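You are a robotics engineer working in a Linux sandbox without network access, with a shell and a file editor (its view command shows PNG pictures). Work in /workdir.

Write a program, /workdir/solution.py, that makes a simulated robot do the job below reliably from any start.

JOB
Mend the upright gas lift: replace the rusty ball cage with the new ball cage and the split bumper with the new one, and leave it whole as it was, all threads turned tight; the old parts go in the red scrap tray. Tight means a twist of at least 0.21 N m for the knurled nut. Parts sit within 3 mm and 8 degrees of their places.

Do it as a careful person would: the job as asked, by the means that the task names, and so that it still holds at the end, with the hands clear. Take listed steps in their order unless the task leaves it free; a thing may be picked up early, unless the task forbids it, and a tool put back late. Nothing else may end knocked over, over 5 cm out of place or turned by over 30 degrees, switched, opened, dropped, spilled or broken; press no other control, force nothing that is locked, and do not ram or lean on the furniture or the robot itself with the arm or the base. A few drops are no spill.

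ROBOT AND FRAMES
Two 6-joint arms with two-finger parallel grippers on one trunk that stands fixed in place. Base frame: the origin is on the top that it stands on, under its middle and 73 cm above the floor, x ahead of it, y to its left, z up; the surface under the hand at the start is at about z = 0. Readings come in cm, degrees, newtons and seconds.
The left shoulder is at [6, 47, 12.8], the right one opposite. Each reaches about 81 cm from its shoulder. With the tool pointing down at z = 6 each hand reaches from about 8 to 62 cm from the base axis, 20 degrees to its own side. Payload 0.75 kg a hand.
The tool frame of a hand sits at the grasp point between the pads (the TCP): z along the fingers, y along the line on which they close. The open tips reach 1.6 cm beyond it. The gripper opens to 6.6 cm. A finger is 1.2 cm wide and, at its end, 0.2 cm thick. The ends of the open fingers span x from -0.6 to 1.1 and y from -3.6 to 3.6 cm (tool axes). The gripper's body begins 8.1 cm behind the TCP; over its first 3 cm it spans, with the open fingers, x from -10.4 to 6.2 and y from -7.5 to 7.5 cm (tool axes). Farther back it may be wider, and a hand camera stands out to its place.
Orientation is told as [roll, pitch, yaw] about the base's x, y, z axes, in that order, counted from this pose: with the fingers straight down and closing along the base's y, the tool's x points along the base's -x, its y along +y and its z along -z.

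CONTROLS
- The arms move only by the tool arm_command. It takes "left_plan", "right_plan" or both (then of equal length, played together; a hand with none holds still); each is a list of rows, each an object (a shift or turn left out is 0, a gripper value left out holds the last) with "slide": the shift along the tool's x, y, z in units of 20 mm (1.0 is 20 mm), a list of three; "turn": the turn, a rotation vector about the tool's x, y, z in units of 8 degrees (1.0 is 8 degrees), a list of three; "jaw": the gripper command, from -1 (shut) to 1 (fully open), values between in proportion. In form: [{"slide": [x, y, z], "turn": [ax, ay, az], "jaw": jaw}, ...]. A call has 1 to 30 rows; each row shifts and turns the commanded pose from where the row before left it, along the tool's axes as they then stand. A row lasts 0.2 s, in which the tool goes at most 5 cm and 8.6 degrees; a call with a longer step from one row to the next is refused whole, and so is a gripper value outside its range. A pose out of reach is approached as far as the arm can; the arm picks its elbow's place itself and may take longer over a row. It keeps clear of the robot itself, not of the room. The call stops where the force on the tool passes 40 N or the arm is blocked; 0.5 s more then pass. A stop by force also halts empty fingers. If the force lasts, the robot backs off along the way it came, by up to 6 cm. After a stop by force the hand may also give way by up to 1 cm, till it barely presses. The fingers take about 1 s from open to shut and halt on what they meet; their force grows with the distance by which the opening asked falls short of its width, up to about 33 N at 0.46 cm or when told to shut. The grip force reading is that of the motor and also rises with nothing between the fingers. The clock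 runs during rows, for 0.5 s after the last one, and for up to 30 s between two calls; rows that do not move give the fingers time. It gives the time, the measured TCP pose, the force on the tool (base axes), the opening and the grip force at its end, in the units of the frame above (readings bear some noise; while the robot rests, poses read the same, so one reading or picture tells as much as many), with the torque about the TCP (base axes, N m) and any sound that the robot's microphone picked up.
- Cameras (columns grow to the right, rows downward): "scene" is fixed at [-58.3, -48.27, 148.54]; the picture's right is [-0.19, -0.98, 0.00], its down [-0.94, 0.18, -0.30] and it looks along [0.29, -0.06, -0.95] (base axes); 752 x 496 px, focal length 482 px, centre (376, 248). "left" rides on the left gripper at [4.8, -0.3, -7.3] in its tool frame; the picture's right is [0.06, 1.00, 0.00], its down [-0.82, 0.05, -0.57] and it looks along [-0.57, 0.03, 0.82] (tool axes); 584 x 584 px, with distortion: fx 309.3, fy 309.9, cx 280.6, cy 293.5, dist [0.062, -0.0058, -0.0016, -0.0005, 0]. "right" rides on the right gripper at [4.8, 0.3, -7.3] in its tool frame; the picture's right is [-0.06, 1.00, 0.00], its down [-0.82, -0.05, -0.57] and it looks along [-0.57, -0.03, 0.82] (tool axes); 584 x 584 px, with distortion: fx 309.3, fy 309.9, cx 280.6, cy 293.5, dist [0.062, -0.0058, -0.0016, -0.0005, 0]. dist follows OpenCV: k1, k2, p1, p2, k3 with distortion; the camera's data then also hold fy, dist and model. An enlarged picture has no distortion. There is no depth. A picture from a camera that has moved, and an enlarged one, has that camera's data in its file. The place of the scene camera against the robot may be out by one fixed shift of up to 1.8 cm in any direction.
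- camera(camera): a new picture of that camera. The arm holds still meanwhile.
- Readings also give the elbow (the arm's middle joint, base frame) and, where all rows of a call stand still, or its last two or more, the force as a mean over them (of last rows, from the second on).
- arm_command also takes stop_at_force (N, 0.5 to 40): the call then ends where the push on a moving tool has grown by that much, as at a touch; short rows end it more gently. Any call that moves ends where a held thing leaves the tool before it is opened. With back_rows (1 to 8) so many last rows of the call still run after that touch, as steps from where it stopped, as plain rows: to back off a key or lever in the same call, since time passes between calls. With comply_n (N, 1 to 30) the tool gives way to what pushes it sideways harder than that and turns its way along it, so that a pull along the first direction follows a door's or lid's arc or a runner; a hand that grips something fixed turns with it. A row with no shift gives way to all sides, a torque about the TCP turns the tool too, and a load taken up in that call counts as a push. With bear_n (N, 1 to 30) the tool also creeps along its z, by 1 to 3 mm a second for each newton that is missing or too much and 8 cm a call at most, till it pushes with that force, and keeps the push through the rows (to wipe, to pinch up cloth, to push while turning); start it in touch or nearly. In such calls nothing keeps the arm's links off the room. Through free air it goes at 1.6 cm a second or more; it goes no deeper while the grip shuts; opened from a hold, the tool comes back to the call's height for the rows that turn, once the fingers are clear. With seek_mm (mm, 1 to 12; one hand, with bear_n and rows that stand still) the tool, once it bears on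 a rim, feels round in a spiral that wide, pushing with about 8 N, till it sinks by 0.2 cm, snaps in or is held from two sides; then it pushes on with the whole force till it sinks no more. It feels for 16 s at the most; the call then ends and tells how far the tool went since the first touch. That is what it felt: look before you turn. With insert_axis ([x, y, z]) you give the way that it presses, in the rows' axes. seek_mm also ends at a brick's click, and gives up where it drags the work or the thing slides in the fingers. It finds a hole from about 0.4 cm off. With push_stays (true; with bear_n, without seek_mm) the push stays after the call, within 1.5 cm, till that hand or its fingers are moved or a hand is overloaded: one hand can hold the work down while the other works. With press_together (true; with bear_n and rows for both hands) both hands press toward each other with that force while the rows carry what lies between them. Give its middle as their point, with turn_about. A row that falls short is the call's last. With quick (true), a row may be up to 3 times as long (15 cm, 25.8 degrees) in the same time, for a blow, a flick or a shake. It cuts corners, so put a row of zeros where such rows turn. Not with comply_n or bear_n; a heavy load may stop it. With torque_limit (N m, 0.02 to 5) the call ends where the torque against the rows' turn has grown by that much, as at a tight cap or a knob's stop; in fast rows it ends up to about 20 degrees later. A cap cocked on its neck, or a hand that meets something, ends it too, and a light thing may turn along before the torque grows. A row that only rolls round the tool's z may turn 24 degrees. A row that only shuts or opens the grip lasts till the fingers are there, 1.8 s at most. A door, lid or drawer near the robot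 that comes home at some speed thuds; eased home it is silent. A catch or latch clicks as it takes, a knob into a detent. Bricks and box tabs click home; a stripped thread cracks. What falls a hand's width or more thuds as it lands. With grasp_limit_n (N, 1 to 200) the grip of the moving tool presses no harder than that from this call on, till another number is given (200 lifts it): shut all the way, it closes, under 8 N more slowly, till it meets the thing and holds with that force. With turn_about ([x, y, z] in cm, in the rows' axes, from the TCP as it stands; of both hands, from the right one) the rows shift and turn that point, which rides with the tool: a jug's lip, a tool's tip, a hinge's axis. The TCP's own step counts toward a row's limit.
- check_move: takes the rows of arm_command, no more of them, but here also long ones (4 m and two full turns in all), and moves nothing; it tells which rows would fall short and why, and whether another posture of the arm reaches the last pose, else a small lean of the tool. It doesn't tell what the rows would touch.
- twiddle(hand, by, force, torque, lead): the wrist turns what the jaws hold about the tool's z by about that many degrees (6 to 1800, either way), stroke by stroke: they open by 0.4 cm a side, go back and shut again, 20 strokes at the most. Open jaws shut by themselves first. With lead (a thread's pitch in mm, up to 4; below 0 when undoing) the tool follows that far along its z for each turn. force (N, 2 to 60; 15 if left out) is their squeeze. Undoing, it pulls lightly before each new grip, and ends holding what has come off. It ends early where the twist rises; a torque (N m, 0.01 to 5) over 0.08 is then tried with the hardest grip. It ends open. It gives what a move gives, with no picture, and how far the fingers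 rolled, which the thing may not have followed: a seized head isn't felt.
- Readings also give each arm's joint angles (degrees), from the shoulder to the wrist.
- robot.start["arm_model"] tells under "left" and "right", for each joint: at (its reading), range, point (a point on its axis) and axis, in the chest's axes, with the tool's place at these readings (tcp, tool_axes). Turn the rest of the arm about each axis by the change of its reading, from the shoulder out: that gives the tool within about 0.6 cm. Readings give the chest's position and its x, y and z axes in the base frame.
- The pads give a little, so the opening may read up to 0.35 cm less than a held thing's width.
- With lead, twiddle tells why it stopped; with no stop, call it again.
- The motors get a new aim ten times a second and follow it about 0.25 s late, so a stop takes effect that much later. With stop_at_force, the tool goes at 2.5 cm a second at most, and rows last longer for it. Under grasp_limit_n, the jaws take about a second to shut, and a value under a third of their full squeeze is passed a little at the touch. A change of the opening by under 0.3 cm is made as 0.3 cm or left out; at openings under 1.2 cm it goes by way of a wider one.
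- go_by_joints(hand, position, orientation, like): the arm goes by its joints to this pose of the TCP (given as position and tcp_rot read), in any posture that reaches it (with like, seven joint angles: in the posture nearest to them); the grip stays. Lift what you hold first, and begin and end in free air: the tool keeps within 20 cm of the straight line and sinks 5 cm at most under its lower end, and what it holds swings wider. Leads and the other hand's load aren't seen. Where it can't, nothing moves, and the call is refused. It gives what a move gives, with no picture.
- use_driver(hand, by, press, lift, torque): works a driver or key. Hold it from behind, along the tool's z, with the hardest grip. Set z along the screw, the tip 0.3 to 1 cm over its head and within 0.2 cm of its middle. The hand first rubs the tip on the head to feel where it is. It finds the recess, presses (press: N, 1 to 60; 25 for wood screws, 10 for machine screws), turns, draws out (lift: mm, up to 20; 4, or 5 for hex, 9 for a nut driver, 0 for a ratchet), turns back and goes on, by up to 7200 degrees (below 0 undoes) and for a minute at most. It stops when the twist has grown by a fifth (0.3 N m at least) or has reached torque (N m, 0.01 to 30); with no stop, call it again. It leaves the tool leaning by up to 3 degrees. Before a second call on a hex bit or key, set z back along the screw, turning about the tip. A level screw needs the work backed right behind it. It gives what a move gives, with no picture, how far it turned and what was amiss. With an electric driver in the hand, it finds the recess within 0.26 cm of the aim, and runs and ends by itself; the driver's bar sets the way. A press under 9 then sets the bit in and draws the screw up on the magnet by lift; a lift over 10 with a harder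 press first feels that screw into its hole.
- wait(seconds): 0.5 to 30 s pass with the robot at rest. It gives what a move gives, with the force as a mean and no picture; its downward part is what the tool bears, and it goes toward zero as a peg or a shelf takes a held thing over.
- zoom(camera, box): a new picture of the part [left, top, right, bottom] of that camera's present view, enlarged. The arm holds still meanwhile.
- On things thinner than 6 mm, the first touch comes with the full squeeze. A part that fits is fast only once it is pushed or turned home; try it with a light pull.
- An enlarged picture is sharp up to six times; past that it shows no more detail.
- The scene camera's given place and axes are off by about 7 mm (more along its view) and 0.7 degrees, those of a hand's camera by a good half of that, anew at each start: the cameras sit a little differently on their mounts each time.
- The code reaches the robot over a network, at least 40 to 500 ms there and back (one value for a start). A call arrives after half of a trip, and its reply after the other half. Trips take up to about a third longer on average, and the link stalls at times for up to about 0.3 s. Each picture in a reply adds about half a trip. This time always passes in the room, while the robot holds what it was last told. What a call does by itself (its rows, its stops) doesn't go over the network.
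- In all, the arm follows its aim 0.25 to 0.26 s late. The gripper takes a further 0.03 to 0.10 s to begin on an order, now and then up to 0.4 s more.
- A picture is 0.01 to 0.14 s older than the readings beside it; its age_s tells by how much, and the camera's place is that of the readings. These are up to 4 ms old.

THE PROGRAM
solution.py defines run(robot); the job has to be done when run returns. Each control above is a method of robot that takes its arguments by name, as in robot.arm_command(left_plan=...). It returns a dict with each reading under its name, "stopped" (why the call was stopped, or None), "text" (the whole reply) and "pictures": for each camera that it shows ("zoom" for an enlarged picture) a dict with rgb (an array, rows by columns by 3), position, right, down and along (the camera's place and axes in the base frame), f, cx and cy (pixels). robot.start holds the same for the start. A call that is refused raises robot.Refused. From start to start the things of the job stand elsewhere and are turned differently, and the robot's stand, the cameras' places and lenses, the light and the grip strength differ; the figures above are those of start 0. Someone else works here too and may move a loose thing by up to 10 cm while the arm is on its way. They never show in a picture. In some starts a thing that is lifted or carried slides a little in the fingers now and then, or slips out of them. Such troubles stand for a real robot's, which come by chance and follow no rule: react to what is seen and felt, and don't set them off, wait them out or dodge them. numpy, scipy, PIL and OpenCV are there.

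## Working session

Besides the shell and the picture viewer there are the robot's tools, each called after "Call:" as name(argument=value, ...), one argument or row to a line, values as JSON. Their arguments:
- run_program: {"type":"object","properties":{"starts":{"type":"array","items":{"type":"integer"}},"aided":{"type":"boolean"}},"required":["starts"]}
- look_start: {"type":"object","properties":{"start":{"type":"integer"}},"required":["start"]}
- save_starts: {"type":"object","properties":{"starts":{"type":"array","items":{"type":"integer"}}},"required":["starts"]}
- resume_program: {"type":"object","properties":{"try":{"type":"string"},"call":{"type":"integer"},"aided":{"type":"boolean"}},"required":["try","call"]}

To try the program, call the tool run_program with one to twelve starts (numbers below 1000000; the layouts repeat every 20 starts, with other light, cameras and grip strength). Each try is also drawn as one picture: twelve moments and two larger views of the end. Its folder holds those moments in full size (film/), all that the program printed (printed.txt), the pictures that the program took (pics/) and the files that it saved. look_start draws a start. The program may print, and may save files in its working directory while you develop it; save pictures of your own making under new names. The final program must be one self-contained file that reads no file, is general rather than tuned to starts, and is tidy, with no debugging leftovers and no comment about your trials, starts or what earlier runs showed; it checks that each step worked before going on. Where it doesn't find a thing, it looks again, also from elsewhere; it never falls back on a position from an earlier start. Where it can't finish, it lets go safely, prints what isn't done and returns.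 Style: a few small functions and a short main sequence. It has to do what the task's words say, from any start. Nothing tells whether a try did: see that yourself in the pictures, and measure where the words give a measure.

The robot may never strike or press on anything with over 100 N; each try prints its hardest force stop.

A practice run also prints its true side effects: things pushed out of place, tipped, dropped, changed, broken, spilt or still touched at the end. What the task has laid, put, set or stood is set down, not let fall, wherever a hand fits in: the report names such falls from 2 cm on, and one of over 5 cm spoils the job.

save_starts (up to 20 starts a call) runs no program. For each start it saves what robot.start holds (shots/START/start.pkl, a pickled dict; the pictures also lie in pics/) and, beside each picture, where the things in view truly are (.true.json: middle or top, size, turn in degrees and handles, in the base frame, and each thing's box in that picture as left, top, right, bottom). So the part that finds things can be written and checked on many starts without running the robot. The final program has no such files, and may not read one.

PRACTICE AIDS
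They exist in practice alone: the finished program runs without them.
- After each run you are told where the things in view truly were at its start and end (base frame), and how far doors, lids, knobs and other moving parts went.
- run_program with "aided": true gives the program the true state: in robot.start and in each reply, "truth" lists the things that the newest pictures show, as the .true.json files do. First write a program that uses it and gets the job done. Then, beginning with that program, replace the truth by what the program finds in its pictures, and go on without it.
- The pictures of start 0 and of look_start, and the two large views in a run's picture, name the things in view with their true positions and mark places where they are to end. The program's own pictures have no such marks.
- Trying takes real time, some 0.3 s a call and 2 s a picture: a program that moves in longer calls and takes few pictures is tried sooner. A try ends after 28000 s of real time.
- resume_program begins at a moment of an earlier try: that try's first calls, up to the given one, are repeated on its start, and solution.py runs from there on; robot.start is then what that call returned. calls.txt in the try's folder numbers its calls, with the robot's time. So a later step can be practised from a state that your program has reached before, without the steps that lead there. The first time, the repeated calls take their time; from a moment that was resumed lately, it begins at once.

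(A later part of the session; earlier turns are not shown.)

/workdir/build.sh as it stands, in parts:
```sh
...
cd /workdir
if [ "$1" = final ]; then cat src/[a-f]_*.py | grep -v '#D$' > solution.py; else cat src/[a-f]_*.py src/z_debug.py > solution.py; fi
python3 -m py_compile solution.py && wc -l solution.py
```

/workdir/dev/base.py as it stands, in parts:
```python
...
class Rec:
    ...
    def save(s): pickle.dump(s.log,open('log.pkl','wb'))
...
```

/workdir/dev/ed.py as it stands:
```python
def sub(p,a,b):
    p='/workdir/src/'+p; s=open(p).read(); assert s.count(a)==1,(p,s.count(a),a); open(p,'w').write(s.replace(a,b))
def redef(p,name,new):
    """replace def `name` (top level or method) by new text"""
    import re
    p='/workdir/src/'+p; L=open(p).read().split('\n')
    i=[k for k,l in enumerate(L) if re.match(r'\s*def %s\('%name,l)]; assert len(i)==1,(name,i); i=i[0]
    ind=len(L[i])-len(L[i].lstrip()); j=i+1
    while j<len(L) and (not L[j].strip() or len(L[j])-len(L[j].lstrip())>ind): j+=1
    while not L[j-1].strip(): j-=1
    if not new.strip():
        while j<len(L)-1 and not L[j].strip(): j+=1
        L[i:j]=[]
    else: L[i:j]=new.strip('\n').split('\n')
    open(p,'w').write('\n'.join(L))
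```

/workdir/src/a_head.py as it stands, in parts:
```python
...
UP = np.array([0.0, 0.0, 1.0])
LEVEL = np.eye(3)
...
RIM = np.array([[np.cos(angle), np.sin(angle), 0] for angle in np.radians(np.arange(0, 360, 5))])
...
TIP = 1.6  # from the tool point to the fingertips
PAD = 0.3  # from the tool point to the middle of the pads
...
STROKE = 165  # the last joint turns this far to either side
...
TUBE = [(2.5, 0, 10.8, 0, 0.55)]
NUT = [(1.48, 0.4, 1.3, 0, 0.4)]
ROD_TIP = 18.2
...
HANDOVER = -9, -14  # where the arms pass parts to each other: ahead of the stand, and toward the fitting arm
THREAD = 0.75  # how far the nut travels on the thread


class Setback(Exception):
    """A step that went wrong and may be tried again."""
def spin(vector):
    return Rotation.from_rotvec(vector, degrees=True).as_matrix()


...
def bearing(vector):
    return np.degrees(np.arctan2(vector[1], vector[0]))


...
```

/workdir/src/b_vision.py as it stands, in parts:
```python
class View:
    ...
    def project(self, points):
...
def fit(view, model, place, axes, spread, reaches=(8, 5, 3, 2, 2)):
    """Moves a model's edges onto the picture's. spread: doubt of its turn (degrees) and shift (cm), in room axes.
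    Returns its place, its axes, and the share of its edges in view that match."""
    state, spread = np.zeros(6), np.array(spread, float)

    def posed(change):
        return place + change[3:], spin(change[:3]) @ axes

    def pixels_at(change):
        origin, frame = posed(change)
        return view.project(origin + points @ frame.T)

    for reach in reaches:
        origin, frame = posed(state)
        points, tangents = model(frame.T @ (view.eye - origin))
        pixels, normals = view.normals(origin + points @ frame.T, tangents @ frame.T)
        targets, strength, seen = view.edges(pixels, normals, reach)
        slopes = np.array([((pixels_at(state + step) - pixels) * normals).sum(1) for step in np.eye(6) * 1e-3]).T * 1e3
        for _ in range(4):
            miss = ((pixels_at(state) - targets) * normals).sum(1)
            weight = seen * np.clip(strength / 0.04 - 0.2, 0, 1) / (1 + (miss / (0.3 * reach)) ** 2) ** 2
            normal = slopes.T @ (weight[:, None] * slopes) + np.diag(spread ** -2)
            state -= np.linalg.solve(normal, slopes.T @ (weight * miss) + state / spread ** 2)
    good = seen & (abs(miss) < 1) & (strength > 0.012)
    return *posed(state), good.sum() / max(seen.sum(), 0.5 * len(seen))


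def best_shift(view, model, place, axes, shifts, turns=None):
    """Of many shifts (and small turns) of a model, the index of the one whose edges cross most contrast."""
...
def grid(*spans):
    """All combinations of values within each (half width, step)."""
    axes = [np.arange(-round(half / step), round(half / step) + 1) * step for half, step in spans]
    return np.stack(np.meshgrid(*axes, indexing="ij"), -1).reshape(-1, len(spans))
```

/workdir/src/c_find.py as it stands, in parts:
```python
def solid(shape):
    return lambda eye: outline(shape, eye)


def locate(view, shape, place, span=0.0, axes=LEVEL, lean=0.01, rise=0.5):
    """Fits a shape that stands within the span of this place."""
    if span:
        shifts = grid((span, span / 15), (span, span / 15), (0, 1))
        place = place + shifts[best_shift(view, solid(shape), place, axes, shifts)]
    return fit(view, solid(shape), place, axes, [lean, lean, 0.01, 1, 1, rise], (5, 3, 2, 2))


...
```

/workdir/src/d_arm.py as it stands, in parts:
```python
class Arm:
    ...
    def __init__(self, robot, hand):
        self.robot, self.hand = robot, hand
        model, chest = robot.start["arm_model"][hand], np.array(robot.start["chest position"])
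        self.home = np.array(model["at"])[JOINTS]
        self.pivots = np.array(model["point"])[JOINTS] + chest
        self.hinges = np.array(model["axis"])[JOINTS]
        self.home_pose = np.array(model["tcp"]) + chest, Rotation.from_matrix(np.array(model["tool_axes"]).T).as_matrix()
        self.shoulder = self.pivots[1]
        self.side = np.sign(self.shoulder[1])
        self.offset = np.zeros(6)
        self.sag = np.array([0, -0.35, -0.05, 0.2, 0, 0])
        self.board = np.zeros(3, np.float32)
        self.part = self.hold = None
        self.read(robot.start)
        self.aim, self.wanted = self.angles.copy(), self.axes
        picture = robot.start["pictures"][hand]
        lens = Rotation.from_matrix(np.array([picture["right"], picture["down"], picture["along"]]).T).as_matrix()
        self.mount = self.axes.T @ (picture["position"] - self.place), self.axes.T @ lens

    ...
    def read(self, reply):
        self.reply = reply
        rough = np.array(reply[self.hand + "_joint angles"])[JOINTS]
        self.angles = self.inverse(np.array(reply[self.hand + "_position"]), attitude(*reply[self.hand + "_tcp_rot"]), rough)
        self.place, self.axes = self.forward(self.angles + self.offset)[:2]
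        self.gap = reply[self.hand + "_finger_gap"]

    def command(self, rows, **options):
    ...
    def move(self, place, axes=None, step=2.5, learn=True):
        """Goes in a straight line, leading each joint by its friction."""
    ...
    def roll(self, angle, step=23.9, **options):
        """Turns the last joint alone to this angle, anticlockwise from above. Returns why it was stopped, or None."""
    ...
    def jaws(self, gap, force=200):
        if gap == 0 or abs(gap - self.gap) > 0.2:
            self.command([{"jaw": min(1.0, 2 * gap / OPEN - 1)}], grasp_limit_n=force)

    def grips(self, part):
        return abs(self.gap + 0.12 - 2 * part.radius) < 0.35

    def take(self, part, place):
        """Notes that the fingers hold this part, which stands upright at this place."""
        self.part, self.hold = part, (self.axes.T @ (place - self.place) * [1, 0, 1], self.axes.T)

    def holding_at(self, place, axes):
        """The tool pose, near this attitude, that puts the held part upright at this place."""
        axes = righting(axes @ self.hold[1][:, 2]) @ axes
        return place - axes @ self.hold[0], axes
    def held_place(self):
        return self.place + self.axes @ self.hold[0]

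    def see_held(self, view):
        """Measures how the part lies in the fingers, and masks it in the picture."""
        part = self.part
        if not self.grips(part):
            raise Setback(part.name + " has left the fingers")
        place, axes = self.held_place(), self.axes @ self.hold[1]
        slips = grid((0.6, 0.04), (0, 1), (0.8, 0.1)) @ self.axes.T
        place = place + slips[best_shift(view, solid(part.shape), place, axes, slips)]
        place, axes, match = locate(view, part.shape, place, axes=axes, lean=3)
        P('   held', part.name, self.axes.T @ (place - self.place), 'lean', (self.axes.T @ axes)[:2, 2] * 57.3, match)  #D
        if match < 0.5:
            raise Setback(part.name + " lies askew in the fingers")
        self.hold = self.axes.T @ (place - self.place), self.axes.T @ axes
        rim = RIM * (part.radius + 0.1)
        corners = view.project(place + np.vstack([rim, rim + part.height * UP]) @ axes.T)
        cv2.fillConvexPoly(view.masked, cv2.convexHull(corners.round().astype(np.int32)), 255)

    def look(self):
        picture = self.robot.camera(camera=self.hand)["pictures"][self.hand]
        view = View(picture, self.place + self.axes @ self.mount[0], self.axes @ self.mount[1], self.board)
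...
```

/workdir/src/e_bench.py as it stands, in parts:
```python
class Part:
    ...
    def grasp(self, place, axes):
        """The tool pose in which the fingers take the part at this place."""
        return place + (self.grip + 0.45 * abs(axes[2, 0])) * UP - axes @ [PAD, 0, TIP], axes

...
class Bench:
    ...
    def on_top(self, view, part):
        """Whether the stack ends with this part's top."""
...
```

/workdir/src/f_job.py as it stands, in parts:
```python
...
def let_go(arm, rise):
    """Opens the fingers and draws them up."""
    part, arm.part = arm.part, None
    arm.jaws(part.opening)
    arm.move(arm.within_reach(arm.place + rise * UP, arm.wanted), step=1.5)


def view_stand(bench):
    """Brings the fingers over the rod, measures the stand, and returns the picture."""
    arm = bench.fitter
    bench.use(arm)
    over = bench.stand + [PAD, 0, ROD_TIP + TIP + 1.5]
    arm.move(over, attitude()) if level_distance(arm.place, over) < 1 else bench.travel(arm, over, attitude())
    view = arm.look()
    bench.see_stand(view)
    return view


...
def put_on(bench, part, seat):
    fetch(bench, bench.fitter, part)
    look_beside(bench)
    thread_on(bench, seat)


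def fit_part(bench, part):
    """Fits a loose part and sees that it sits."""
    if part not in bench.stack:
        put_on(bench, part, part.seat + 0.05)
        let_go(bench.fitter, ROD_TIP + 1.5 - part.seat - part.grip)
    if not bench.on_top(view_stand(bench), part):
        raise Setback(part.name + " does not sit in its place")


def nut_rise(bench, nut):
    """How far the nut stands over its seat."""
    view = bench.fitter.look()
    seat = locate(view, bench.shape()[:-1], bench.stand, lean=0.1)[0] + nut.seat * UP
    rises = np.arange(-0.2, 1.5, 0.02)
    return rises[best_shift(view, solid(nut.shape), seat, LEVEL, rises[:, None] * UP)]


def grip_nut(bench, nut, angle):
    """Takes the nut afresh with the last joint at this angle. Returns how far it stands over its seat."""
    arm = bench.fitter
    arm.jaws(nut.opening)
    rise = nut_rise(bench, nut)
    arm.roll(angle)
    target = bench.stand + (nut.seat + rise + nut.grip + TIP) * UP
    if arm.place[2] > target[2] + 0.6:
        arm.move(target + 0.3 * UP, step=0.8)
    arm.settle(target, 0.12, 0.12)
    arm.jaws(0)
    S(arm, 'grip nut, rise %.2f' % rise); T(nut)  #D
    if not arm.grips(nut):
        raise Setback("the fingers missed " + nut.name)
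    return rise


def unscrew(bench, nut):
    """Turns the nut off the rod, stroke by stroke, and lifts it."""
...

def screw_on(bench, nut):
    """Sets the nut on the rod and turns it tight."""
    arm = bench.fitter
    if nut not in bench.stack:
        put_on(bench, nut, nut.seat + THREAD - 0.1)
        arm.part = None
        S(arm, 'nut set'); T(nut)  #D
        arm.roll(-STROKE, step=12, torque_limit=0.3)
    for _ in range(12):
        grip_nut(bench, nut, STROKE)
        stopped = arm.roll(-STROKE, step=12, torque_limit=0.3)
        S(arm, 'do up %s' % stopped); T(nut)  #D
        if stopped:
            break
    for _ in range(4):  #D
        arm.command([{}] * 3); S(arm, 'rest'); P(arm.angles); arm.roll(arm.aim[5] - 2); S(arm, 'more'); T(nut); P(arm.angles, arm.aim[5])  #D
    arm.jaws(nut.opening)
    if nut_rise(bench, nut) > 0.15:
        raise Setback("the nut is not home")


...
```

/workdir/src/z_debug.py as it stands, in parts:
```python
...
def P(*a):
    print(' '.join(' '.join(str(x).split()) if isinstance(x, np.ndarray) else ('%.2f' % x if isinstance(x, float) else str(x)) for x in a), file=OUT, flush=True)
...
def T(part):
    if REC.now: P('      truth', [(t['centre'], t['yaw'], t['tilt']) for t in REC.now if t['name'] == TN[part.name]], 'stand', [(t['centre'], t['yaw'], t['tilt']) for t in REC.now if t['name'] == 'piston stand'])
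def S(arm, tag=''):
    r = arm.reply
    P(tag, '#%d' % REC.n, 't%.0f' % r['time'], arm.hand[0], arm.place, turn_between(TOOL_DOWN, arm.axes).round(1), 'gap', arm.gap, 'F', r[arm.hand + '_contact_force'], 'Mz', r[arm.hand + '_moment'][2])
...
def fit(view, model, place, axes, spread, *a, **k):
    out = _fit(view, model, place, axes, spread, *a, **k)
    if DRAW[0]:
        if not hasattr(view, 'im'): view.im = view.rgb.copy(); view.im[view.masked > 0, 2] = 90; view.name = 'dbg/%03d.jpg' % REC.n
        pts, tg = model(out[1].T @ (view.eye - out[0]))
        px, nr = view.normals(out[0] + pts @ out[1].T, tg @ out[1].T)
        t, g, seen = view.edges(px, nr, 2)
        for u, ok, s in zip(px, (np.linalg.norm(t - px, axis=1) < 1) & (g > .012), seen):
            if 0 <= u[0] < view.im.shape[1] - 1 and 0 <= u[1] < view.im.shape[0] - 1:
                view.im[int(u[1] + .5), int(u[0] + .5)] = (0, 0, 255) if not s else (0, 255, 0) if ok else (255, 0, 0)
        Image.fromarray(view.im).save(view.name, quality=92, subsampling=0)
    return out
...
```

```bash
cd /workdir && awk '/STEP fit_part the new ball/{f=1} f' runs/017_start0/out.txt | cut -c1-200 | head -40; grep -h "SETBACK\|unsettled" runs/017_*/out.txt | cut -c1-100
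```

```text
STEP fit_part the new ball cage
   spotted? the new ball cage [25.71 -4.9 1.84] 0.91 tone [0.17 0.28 0.53] dist 15
   spotted? the new ball cage [25.7 -4.85 1.82] 0.97 tone [0.08 0.18 0.43] dist 12
shut the new ball cage #415 t572 l [26.04 -4.89 3.47] [-0.1 -0.1 -0.4] gap 2.48 F [3.6, -9.1, -0.3] Mz -0.03
      truth [([26.5, -4.1, 2.4], -90.0, 0)] stand [([30.5, 9.0, 10.3], -90.0, 0)]
      off [ 0.04 -0.04 0.03]
   held the new ball cage [0.33 0. 2.19] lean [ 0.18 -0.01] 0.56
   held the new ball cage [0.25 0.04 2.5 ] lean [-1.78 -1.2 ] 0.52
   stand [30.02 7.98 0.92] 0.72
   held the new ball cage [0.03 0.08 3.28] lean [-4.55 -1.82] 0.50
   stand [30.02 7.96 1. ] 0.83
   unsettled [-0.03 -0.03 0.03]
lined up #437 t597 l [29.82 8.01 22.69] [-2. -4.7 0.4] gap 2.48 F [-1.0, 1.2, -1.4] Mz 0.02
      truth [([30.1, 9.0, 21.6], -89.0, 5)] stand [([30.5, 9.0, 10.3], -90.0, 0)]
     lower 17.96 [0. 0.] [ 0.02 -0. -0.04] [1.4, -2.5, 4.0]
     lower 17.50 [0. 0.] [-0. 0.02 0.09] [1.3, -2.1, 3.8]
   held the new ball cage [-0.12 0.09 3.64] lean [-4.28 -1.79] 0.52
      truth [([30.1, 8.9, 20.7], -90.0, 5)] stand [([30.5, 9.0, 10.3], -90.0, 0)]
     lower 16.67 [0. 0.] [-0.09 0.02 0.04] [7.5, -9.8, 2.7]
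     lower 16.10 [0. 0.] [-0.12 0.04 0.13] [3.1, -5.7, 9.3]
   held the new ball cage [0.12 0.1 5.02] lean [-3.12 -1.63] 0.59
      truth [([29.8, 9.0, 19.7], -90.0, 5)] stand [([30.5, 9.0, 10.3], -90.0, 0)]
  #444 arm_command {'heard': 'thud'}
   stand [30.1 7.93 0.98] 0.67
   on top the new ball cage -0.53
SETBACK #447 the new ball cage does not sit in its place
STEP fit_part the new ball cage
   stand [30.02 7.97 0.96] 0.70
   on top the new ball cage -0.48
SETBACK #451 the new ball cage does not sit in its place
STEP fit_part the new ball cage
   stand [30.01 7.99 0.92] 0.67
   on top the new ball cage -0.58
SETBACK #455 the new ball cage does not sit in its place
STEP fit_part the new ball cage
   stand [29.99 7.97 0.92] 0.64
   on top the new ball cage -0.53
SETBACK #458 the new ball cage does not sit in its place
STEP fit_part the new ball cage
   stand [29.99 7.99 0.92] 0.65
   unsettled [-0.06 0.25 -0.43]
   unsettled [-0.03 -0.03 0.03]
SETBACK #447 the new ball cage does not sit in its place
SETBACK #451 the new ball cage does not sit in its place
SETBACK #455 the new ball cage does not sit in its place
SETBACK #458 the new ball cage does not sit in its place
SETBACK #461 the new ball cage does not sit in its place
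SETBACK #464 the new ball cage does not sit in its place
   unsettled [-0.2 -0.07 0.13]
   unsettled [-0.05 -0.06 0.07]
SETBACK #581 the nut is not home
SETBACK #604 the nut is not home
SETBACK #625 the nut is not home
SETBACK #645 the nut is not home
SETBACK #665 the nut is not home
SETBACK #686 the nut is not home
   unsettled [-0. -0.01 -0.17]
SETBACK #448 the upper washer lies askew in the fingers
   unsettled [-0.03 0.13 -0.12]
```

```bash
cd /workdir && ls runs/017_start0/dbg | grep '^4[12]' | tr '\n' ' '; grep -B3 -A3 "SETBACK #448" runs/017_start12/out.txt runs/017_start4/out.txt runs/017_start8/out.txt | cut -c1-170; grep "more\|rise" runs/017_start4/out.txt | tail -32 | cut -c1-130; python3 - <<'E'
from PIL import Image
import glob
def c(f,box=(195,190,375,370)): return Image.open('/workdir/runs/'+f).convert('RGB').crop(box).resize((540,540),Image.BICUBIC)
import os
fs=['017_start0/dbg/417.jpg',[f[14:] for f in sorted(glob.glob('/workdir/runs/017_start0/dbg/42*.jpg'))][0],'017_start8/dbg/551.jpg',[f[14:] for f in sorted(glob.glob('/workdir/runs/017_start8/dbg/55*.jpg'))][1]]+[f[14:] for f in glob.glob('/workdir/runs/017_start*/dbg/448.jpg')]
print(fs)
o=Image.new('RGB',(1620,1080))
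for i,f in enumerate(fs[:6]): o.paste(c(f),(i%3*540,i//3*540))
o.save('/workdir/m.png')
E
```

```text
417.jpg 420.jpg 422.jpg runs/017_start8/out.txt-     lower 16.58 [0. 0.] [0.04 0.01 0.21] [2.7, -3.0, 5.6]
runs/017_start8/out.txt-     lower 16.10 [0. 0.] [-0.01 0.01 0.09] [0.6, -0.1, 4.9]
runs/017_start8/out.txt-   held the upper washer [0.6 0.02 2.74] lean [-1.52 -3.15] 0.47
runs/017_start8/out.txt:SETBACK #448 the upper washer lies askew in the fingers
runs/017_start8/out.txt-STEP fit_part the upper washer
runs/017_start8/out.txt-   held the upper washer [0.35 0.01 1.7 ] lean [-7.22 -1.99] 0.96
runs/017_start8/out.txt-   stand [30.29 13.55 1.01] 0.64
grip nut, rise 0.46 #558 t785 l [29.47 13.97 20.13] [ -1.8 0.7 110.6] gap 2.77 F [-1.6, 0.0, -0.2] Mz 0.01
grip nut, rise 0.42 #564 t798 l [29.42 14.08 20.1 ] [ -1.3 0.5 110.6] gap 2.85 F [-3.9, 6.7, -0.2] Mz -0.05
grip nut, rise 0.38 #570 t812 l [29.48 13.96 20.07] [ -1.6 0.4 110.2] gap 2.89 F [-1.9, 4.8, -0.3] Mz -0.23
more #573 t817 l [29.48 13.93 20.08] [-1.5 0.3 73.2] gap 2.66 F [0.6, -2.2, 1.1] Mz 0.44
more #575 t819 l [29.48 13.91 20.08] [-1.6 0.4 71.6] gap 2.66 F [0.9, -2.6, 1.5] Mz 0.56
more #577 t821 l [29.45 13.89 20.08] [-1.6 0.3 69.6] gap 2.70 F [2.1, -3.3, 2.8] Mz 0.64
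more #579 t823 l [29.44 13.87 20.08] [-1.7 0.4 67.5] gap 2.70 F [-0.5, -2.4, 1.4] Mz 0.69
grip nut, rise 0.04 #593 t837 l [29.48 13.96 19.67] [ -1.6 0.2 112.6] gap 2.70 F [-0.9, 3.2, -0.4] Mz 0.01
more #596 t840 l [29.51 13.87 19.69] [ -1.8 0.4 108.7] gap 2.70 F [-2.2, 1.6, -0.5] Mz 0.52
more #598 t842 l [29.51 13.89 19.69] [ -1.7 0.4 107. ] gap 2.70 F [0.8, -3.3, 0.6] Mz 0.71
more #600 t844 l [29.52 13.86 19.69] [ -1.8 0.4 104.9] gap 2.74 F [1.5, -3.8, 2.2] Mz 0.66
more #602 t846 l [29.52 13.84 19.69] [ -1.9 0.4 103.1] gap 2.74 F [-0.3, -2.9, 0.7] Mz 0.67
grip nut, rise 0.16 #614 t858 l [29.51 13.87 19.76] [ -1.3 0.5 112.8] gap 2.70 F [1.2, -2.2, 1.4] Mz -0.02
more #617 t862 l [29.54 13.83 19.76] [ -1.5 0.5 105.4] gap 2.70 F [2.7, -6.1, 1.4] Mz 0.63
more #619 t864 l [29.53 13.8 19.75] [ -1.6 0.5 103.7] gap 2.70 F [-0.4, -3.0, 1.4] Mz 0.72
more #621 t866 l [29.53 13.78 19.76] [ -1.6 0.6 101.7] gap 2.74 F [1.6, -5.3, 3.5] Mz 0.63
more #623 t868 l [29.53 13.76 19.76] [-1.6 0.5 99.7] gap 2.74 F [1.6, -5.6, 3.3] Mz 0.64
grip nut, rise 0.12 #634 t879 l [29.5 13.97 19.75] [ -1.6 0.7 112.9] gap 2.70 F [0.9, 0.4, 0.4] Mz -0.01
more #637 t882 l [29.49 13.86 19.77] [ -1.8 0.7 103.9] gap 2.70 F [-3.2, 2.2, 0.3] Mz 0.57
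more #639 t884 l [29.49 13.84 19.76] [ -2. 0.7 102.1] gap 2.70 F [-1.6, -0.4, -0.3] Mz 0.74
more #641 t886 l [29.48 13.83 19.77] [ -1.9 0.7 100.2] gap 2.74 F [0.2, -2.9, -0.1] Mz 0.69
more #643 t888 l [29.48 13.8 19.77] [-1.9 0.7 98.1] gap 2.74 F [0.7, -4.2, -0.1] Mz 0.64
grip nut, rise 0.16 #654 t900 l [29.46 13.94 19.89] [ -1.4 0.8 113.1] gap 2.74 F [0.8, -1.9, 0.0] Mz -0.07
more #657 t903 l [29.52 13.69 19.91] [ -2.1 1. 100.3] gap 2.70 F [-0.4, -1.2, 1.2] Mz 0.48
more #659 t905 l [29.51 13.69 19.91] [-2. 1.1 98.1] gap 2.70 F [0.8, -4.5, 0.3] Mz 0.62
more #661 t907 l [29.5 13.66 19.91] [-2.2 1.1 96.6] gap 2.70 F [2.2, -4.9, 1.9] Mz 0.55
more #663 t909 l [29.52 13.63 19.91] [-2.2 1.1 94.4] gap 2.74 F [3.9, -7.4, 3.4] Mz 0.55
grip nut, rise 0.16 #675 t921 l [29.48 13.87 19.8 ] [ -1.3 0.7 113.1] gap 2.74 F [-0.7, -0.6, -1.0] Mz -0.01
more #678 t924 l [29.52 13.64 19.82] [-2. 0.8 99. ] gap 2.70 F [-1.3, -1.2, 0.5] Mz 0.47
more #680 t926 l [29.51 13.63 19.82] [-2. 0.9 96.7] gap 2.70 F [0.9, -4.9, -0.1] Mz 0.57
more #682 t929 l [29.5 13.61 19.82] [-2. 0.9 95. ] gap 2.70 F [0.6, -4.0, 0.9] Mz 0.53
more #684 t931 l [29.48 13.56 19.81] [-2. 1. 92.5] gap 2.70 F [-0.1, -3.8, 0.6] Mz 0.39
['017_start0/dbg/417.jpg', '017_start0/dbg/420.jpg', '017_start8/dbg/551.jpg', '017_start8/dbg/554.jpg', '017_start8/dbg/448.jpg']
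```

View /workdir/m.png

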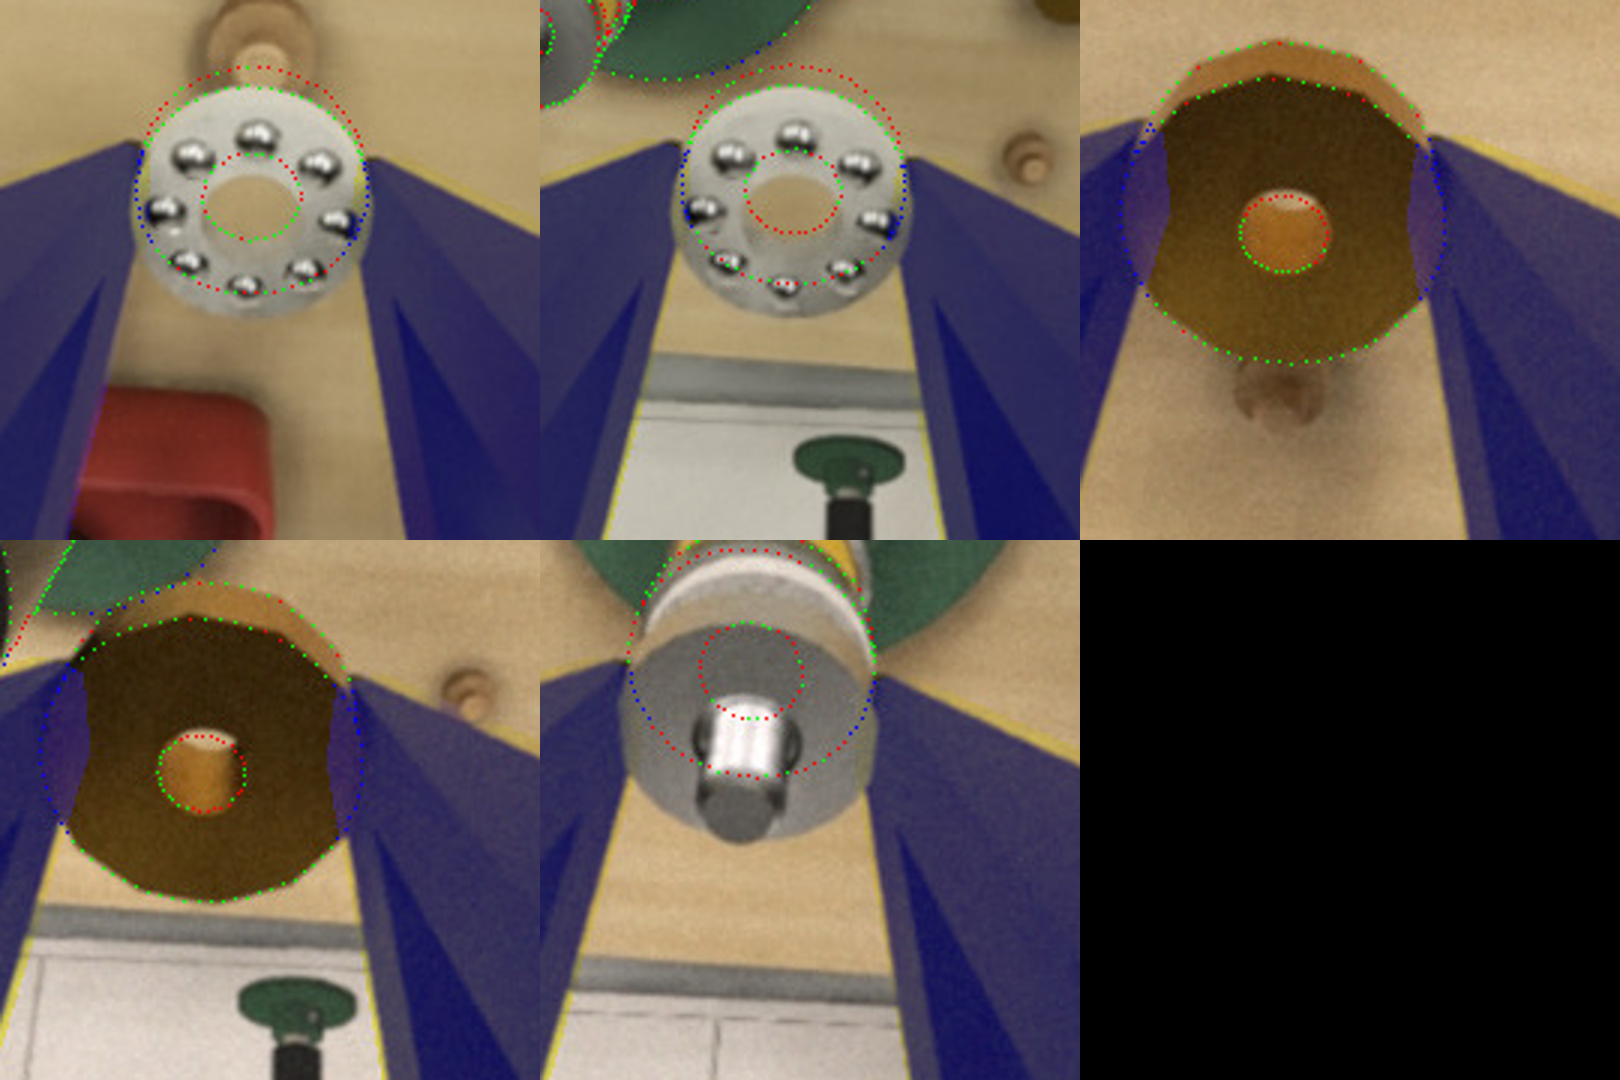

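```bash
cd /workdir && python3 - <<'E'
exec(open('/workdir/dev/ed.py').read())
sub('b_vision.py','doubt of its turn (degrees) and shift (cm), in room axes.','doubt of its turn (degrees) and shift (cm), in its own axes.')
sub('b_vision.py','return place + change[3:], spin(change[:3]) @ axes','return place + axes @ change[3:], axes @ spin(change[:3])')
redef('c_find.py','locate','''
def locate(view, shape, place, span=0.0, lean=0.01, rise=0.5):
    """Fits an upright shape that stands within the span of this place."""
    starts = [place]
    if span:
        shifts = grid((span, span / 15), (span, span / 15), (0, 1))
        starts.append(place + shifts[best_shift(view, solid(shape), place, LEVEL, shifts)])
    return best_fit(view, shape, starts, LEVEL, [lean, lean, 0.01, 1, 1, rise])
''')
sub('c_find.py','def locate(','''def best_fit(view, shape, starts, axes, spread):
    return max((fit(view, solid(shape), start, axes, spread, (5, 3, 2, 2)) for start in starts), key=lambda found: found[2])


def locate(''')
redef('d_arm.py','see_held','''
    def see_held(self, view):
        """Measures how the part lies in the fingers, where it may have slid or tipped, and masks it in the picture."""
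        part = self.part
        if not self.grips(part):
            raise Setback(part.name + " has left the fingers")
        for slips, tip in (([0], 0), (np.arange(-1, 1.1, 0.25), 0), *(([-0.3, 0, 0.3], tip) for tip in (-15, 15, -30, 30))):
            starts = [self.held_place() + slip * self.axes[:, 2] for slip in slips]
            place, axes, match = best_fit(view, part.shape, starts, self.axes @ self.hold[1] @ spin([0, tip, 0]), [0.15, 3, 0.01, 1, 1, 0.5])
            P('   held', part.name, self.axes.T @ (place - self.place), 'lean', (self.axes.T @ axes)[:2, 2] * 57.3, match, len(slips), tip)  #D
            if match > (0.8 if len(slips) == 1 else 0.6):
                break
        else:
            raise Setback(part.name + " lies askew in the fingers")
        self.hold = self.axes.T @ (place - self.place), self.axes.T @ axes
        rim = RIM * (part.radius + 0.1)
        corners = view.project(place + np.vstack([rim, rim + part.height * UP]) @ axes.T)
        cv2.fillConvexPoly(view.masked, cv2.convexHull(corners.round().astype(np.int32)), 255)
''')
redef('d_arm.py','take','''
    def take(self, part, place):
        """Notes that the fingers hold this part, which stands upright at this place."""
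        frame = spin(UP * bearing(np.cross(self.axes[:, 1], UP)))
        self.part = self.last_part = part
        self.hold = self.axes.T @ (place - self.place) * [1, 0, 1], self.axes.T @ frame
''')
sub('d_arm.py','self.part = self.hold = None','self.part = self.last_part = self.hold = None')
sub('d_arm.py','''        self.gap = reply[self.hand + "_finger_gap"]
''','''        self.gap, self.twist = reply[self.hand + "_finger_gap"], reply[self.hand + "_moment"][2]
''')
sub('e_bench.py','axes @ [PAD, 0, TIP], axes','axes @ [0 if self.shape is NUT else PAD, 0, TIP], axes')
sub('a_head.py','NUT = [(1.48, 0.4, 1.3, 0, 0.4)]','NUT = [(1.48, 0.4, 1.3, 0, 0.43)]')
sub('a_head.py','''THREAD = 0.75  # how far the nut travels on the thread
''','''THREAD = 0.75  # how far the nut travels on the thread
TIGHT = 0.33  # N m, beyond what the wrist's own friction reads
''')
redef('f_job.py','screw_on','''
def tighten(arm, idle):
    """Turns the gripped nut on by small steps till its twist passes the idle reading by enough."""
    for _ in range(12):
        arm.roll(arm.side * arm.aim[5] - 2)
        S(arm, 'tighten, idle %.2f' % idle)  #D
        if arm.twist > idle + TIGHT:
            return True
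    return False


def screw_on(bench, nut):
    """Sets the nut on the rod, runs it down stroke by stroke, and turns it tight."""
    arm, idle = bench.fitter, [0.15]
    if nut in bench.stack:
        view_stand(bench)
    else:
        put_on(bench, nut, nut.seat + THREAD - 0.1)
        arm.part = None
        S(arm, 'nut set'); T(nut)  #D
        arm.roll(20 - STROKE, step=12, torque_limit=0.3)
    for _ in range(14):
        rise = grip_nut(bench, nut, STROKE)
        if not arm.roll(20 - STROKE, step=12, torque_limit=0.3):
            idle.append(arm.twist)
        elif rise > THREAD - 0.2:
            break
        elif tighten(arm, np.median(idle)):
            T(nut)  #D
            arm.jaws(nut.opening)
            arm.move(arm.place + 2.5 * UP, step=1)
            if nut_rise(bench, nut) < 0.35:
                return
            break
    unscrew(bench, nut)
    raise Setback("the nut does not run down")
''')
redef('f_job.py','fit_part','''
def fit_part(bench, part):
    """Fits a loose part and sees that it sits."""
    if part not in bench.stack:
        put_on(bench, part, part.seat + 0.05)
        let_go(bench.fitter, ROD_TIP + 1.5 - part.seat - part.grip)
    if not bench.on_top(view_stand(bench), part):
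        bench.loose.append(bench.stack.pop())
        raise Setback(part.name + " does not sit in its place")
''')
sub('f_job.py','''    part = arm.part
    if not (part and arm.grips(part)):
        arm.part = None
''','''    part = arm.last_part
    if not (arm.part and arm.grips(part)):
        arm.part = None
''')
sub('f_job.py','''    view_stand(bench)
    for _ in range(14):
        rise = grip_nut(bench, nut, -STROKE)''','''    arm.jaws(nut.opening)
    view_stand(bench)
    for _ in range(14):
        rise = grip_nut(bench, nut, -STROKE)''')
sub('z_debug.py','''    if DRAW[0]:
''','''    if DRAW[0] and out[2] > .4:
''')
E
./build.sh; sed -n '/^def recover/,$p' src/f_job.py | head -40
```

```text
1164 solution.py
def recover(bench):
    """After a setback: draws the busy hand up, and looks whether a part that it lost has slid down the rod."""
    arm = bench.busy
    part = arm.last_part
    if not (arm.part and arm.grips(part)):
        arm.part = None
        arm.jaws(min(OPEN, max(4, arm.gap + 1.4)))
    on_rod = level_distance(arm.place, bench.stand) < 2
    height = bench.stand[2] + ROD_TIP + TIP + 1.3 + (part.grip if arm.part else 0) if on_rod else arm.place[2] + 2
    arm.move(arm.within_reach(np.r_[arm.place[:2], height], arm.wanted), step=0.8)
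    if part in bench.lost() and arm is bench.fitter and bench.on_top(view_stand(bench), part):
        bench.loose.remove(part)
        bench.stack.append(part)


def persist(step, bench, *details):
    """Does a step, and tries it again after a setback."""
    for left in range(5, -1, -1):
        try:
            P('STEP', step.__name__, details[0].name if hasattr(details[0], 'name') else '')  #D
            return step(bench, *details)
        except Setback as why:
            P('SETBACK #%d' % REC.n, why)  #D
            if not left:
                raise
            recover(bench)


def get_ready(bench):
    """Finds the stand, calibrates both arms on it, and takes stock of the bench."""
    bench.find_stand()
    for arm in (bench.fitter, bench.helper):
        bench.calibrate(arm)
        bench.note(next(bench.views(arm)))
    bench.search()
    P([(p.name, p.place) for p in bench.loose], bench.tray); cv2.imwrite('dbg/bare.png', bench.bare.astype(np.uint8) * 255)  #D


def run(robot):
    old_bumper = Part("the split bumper", BUMPER, 0.7, 12.5, [-0.5, -0.4, -0.15])
```

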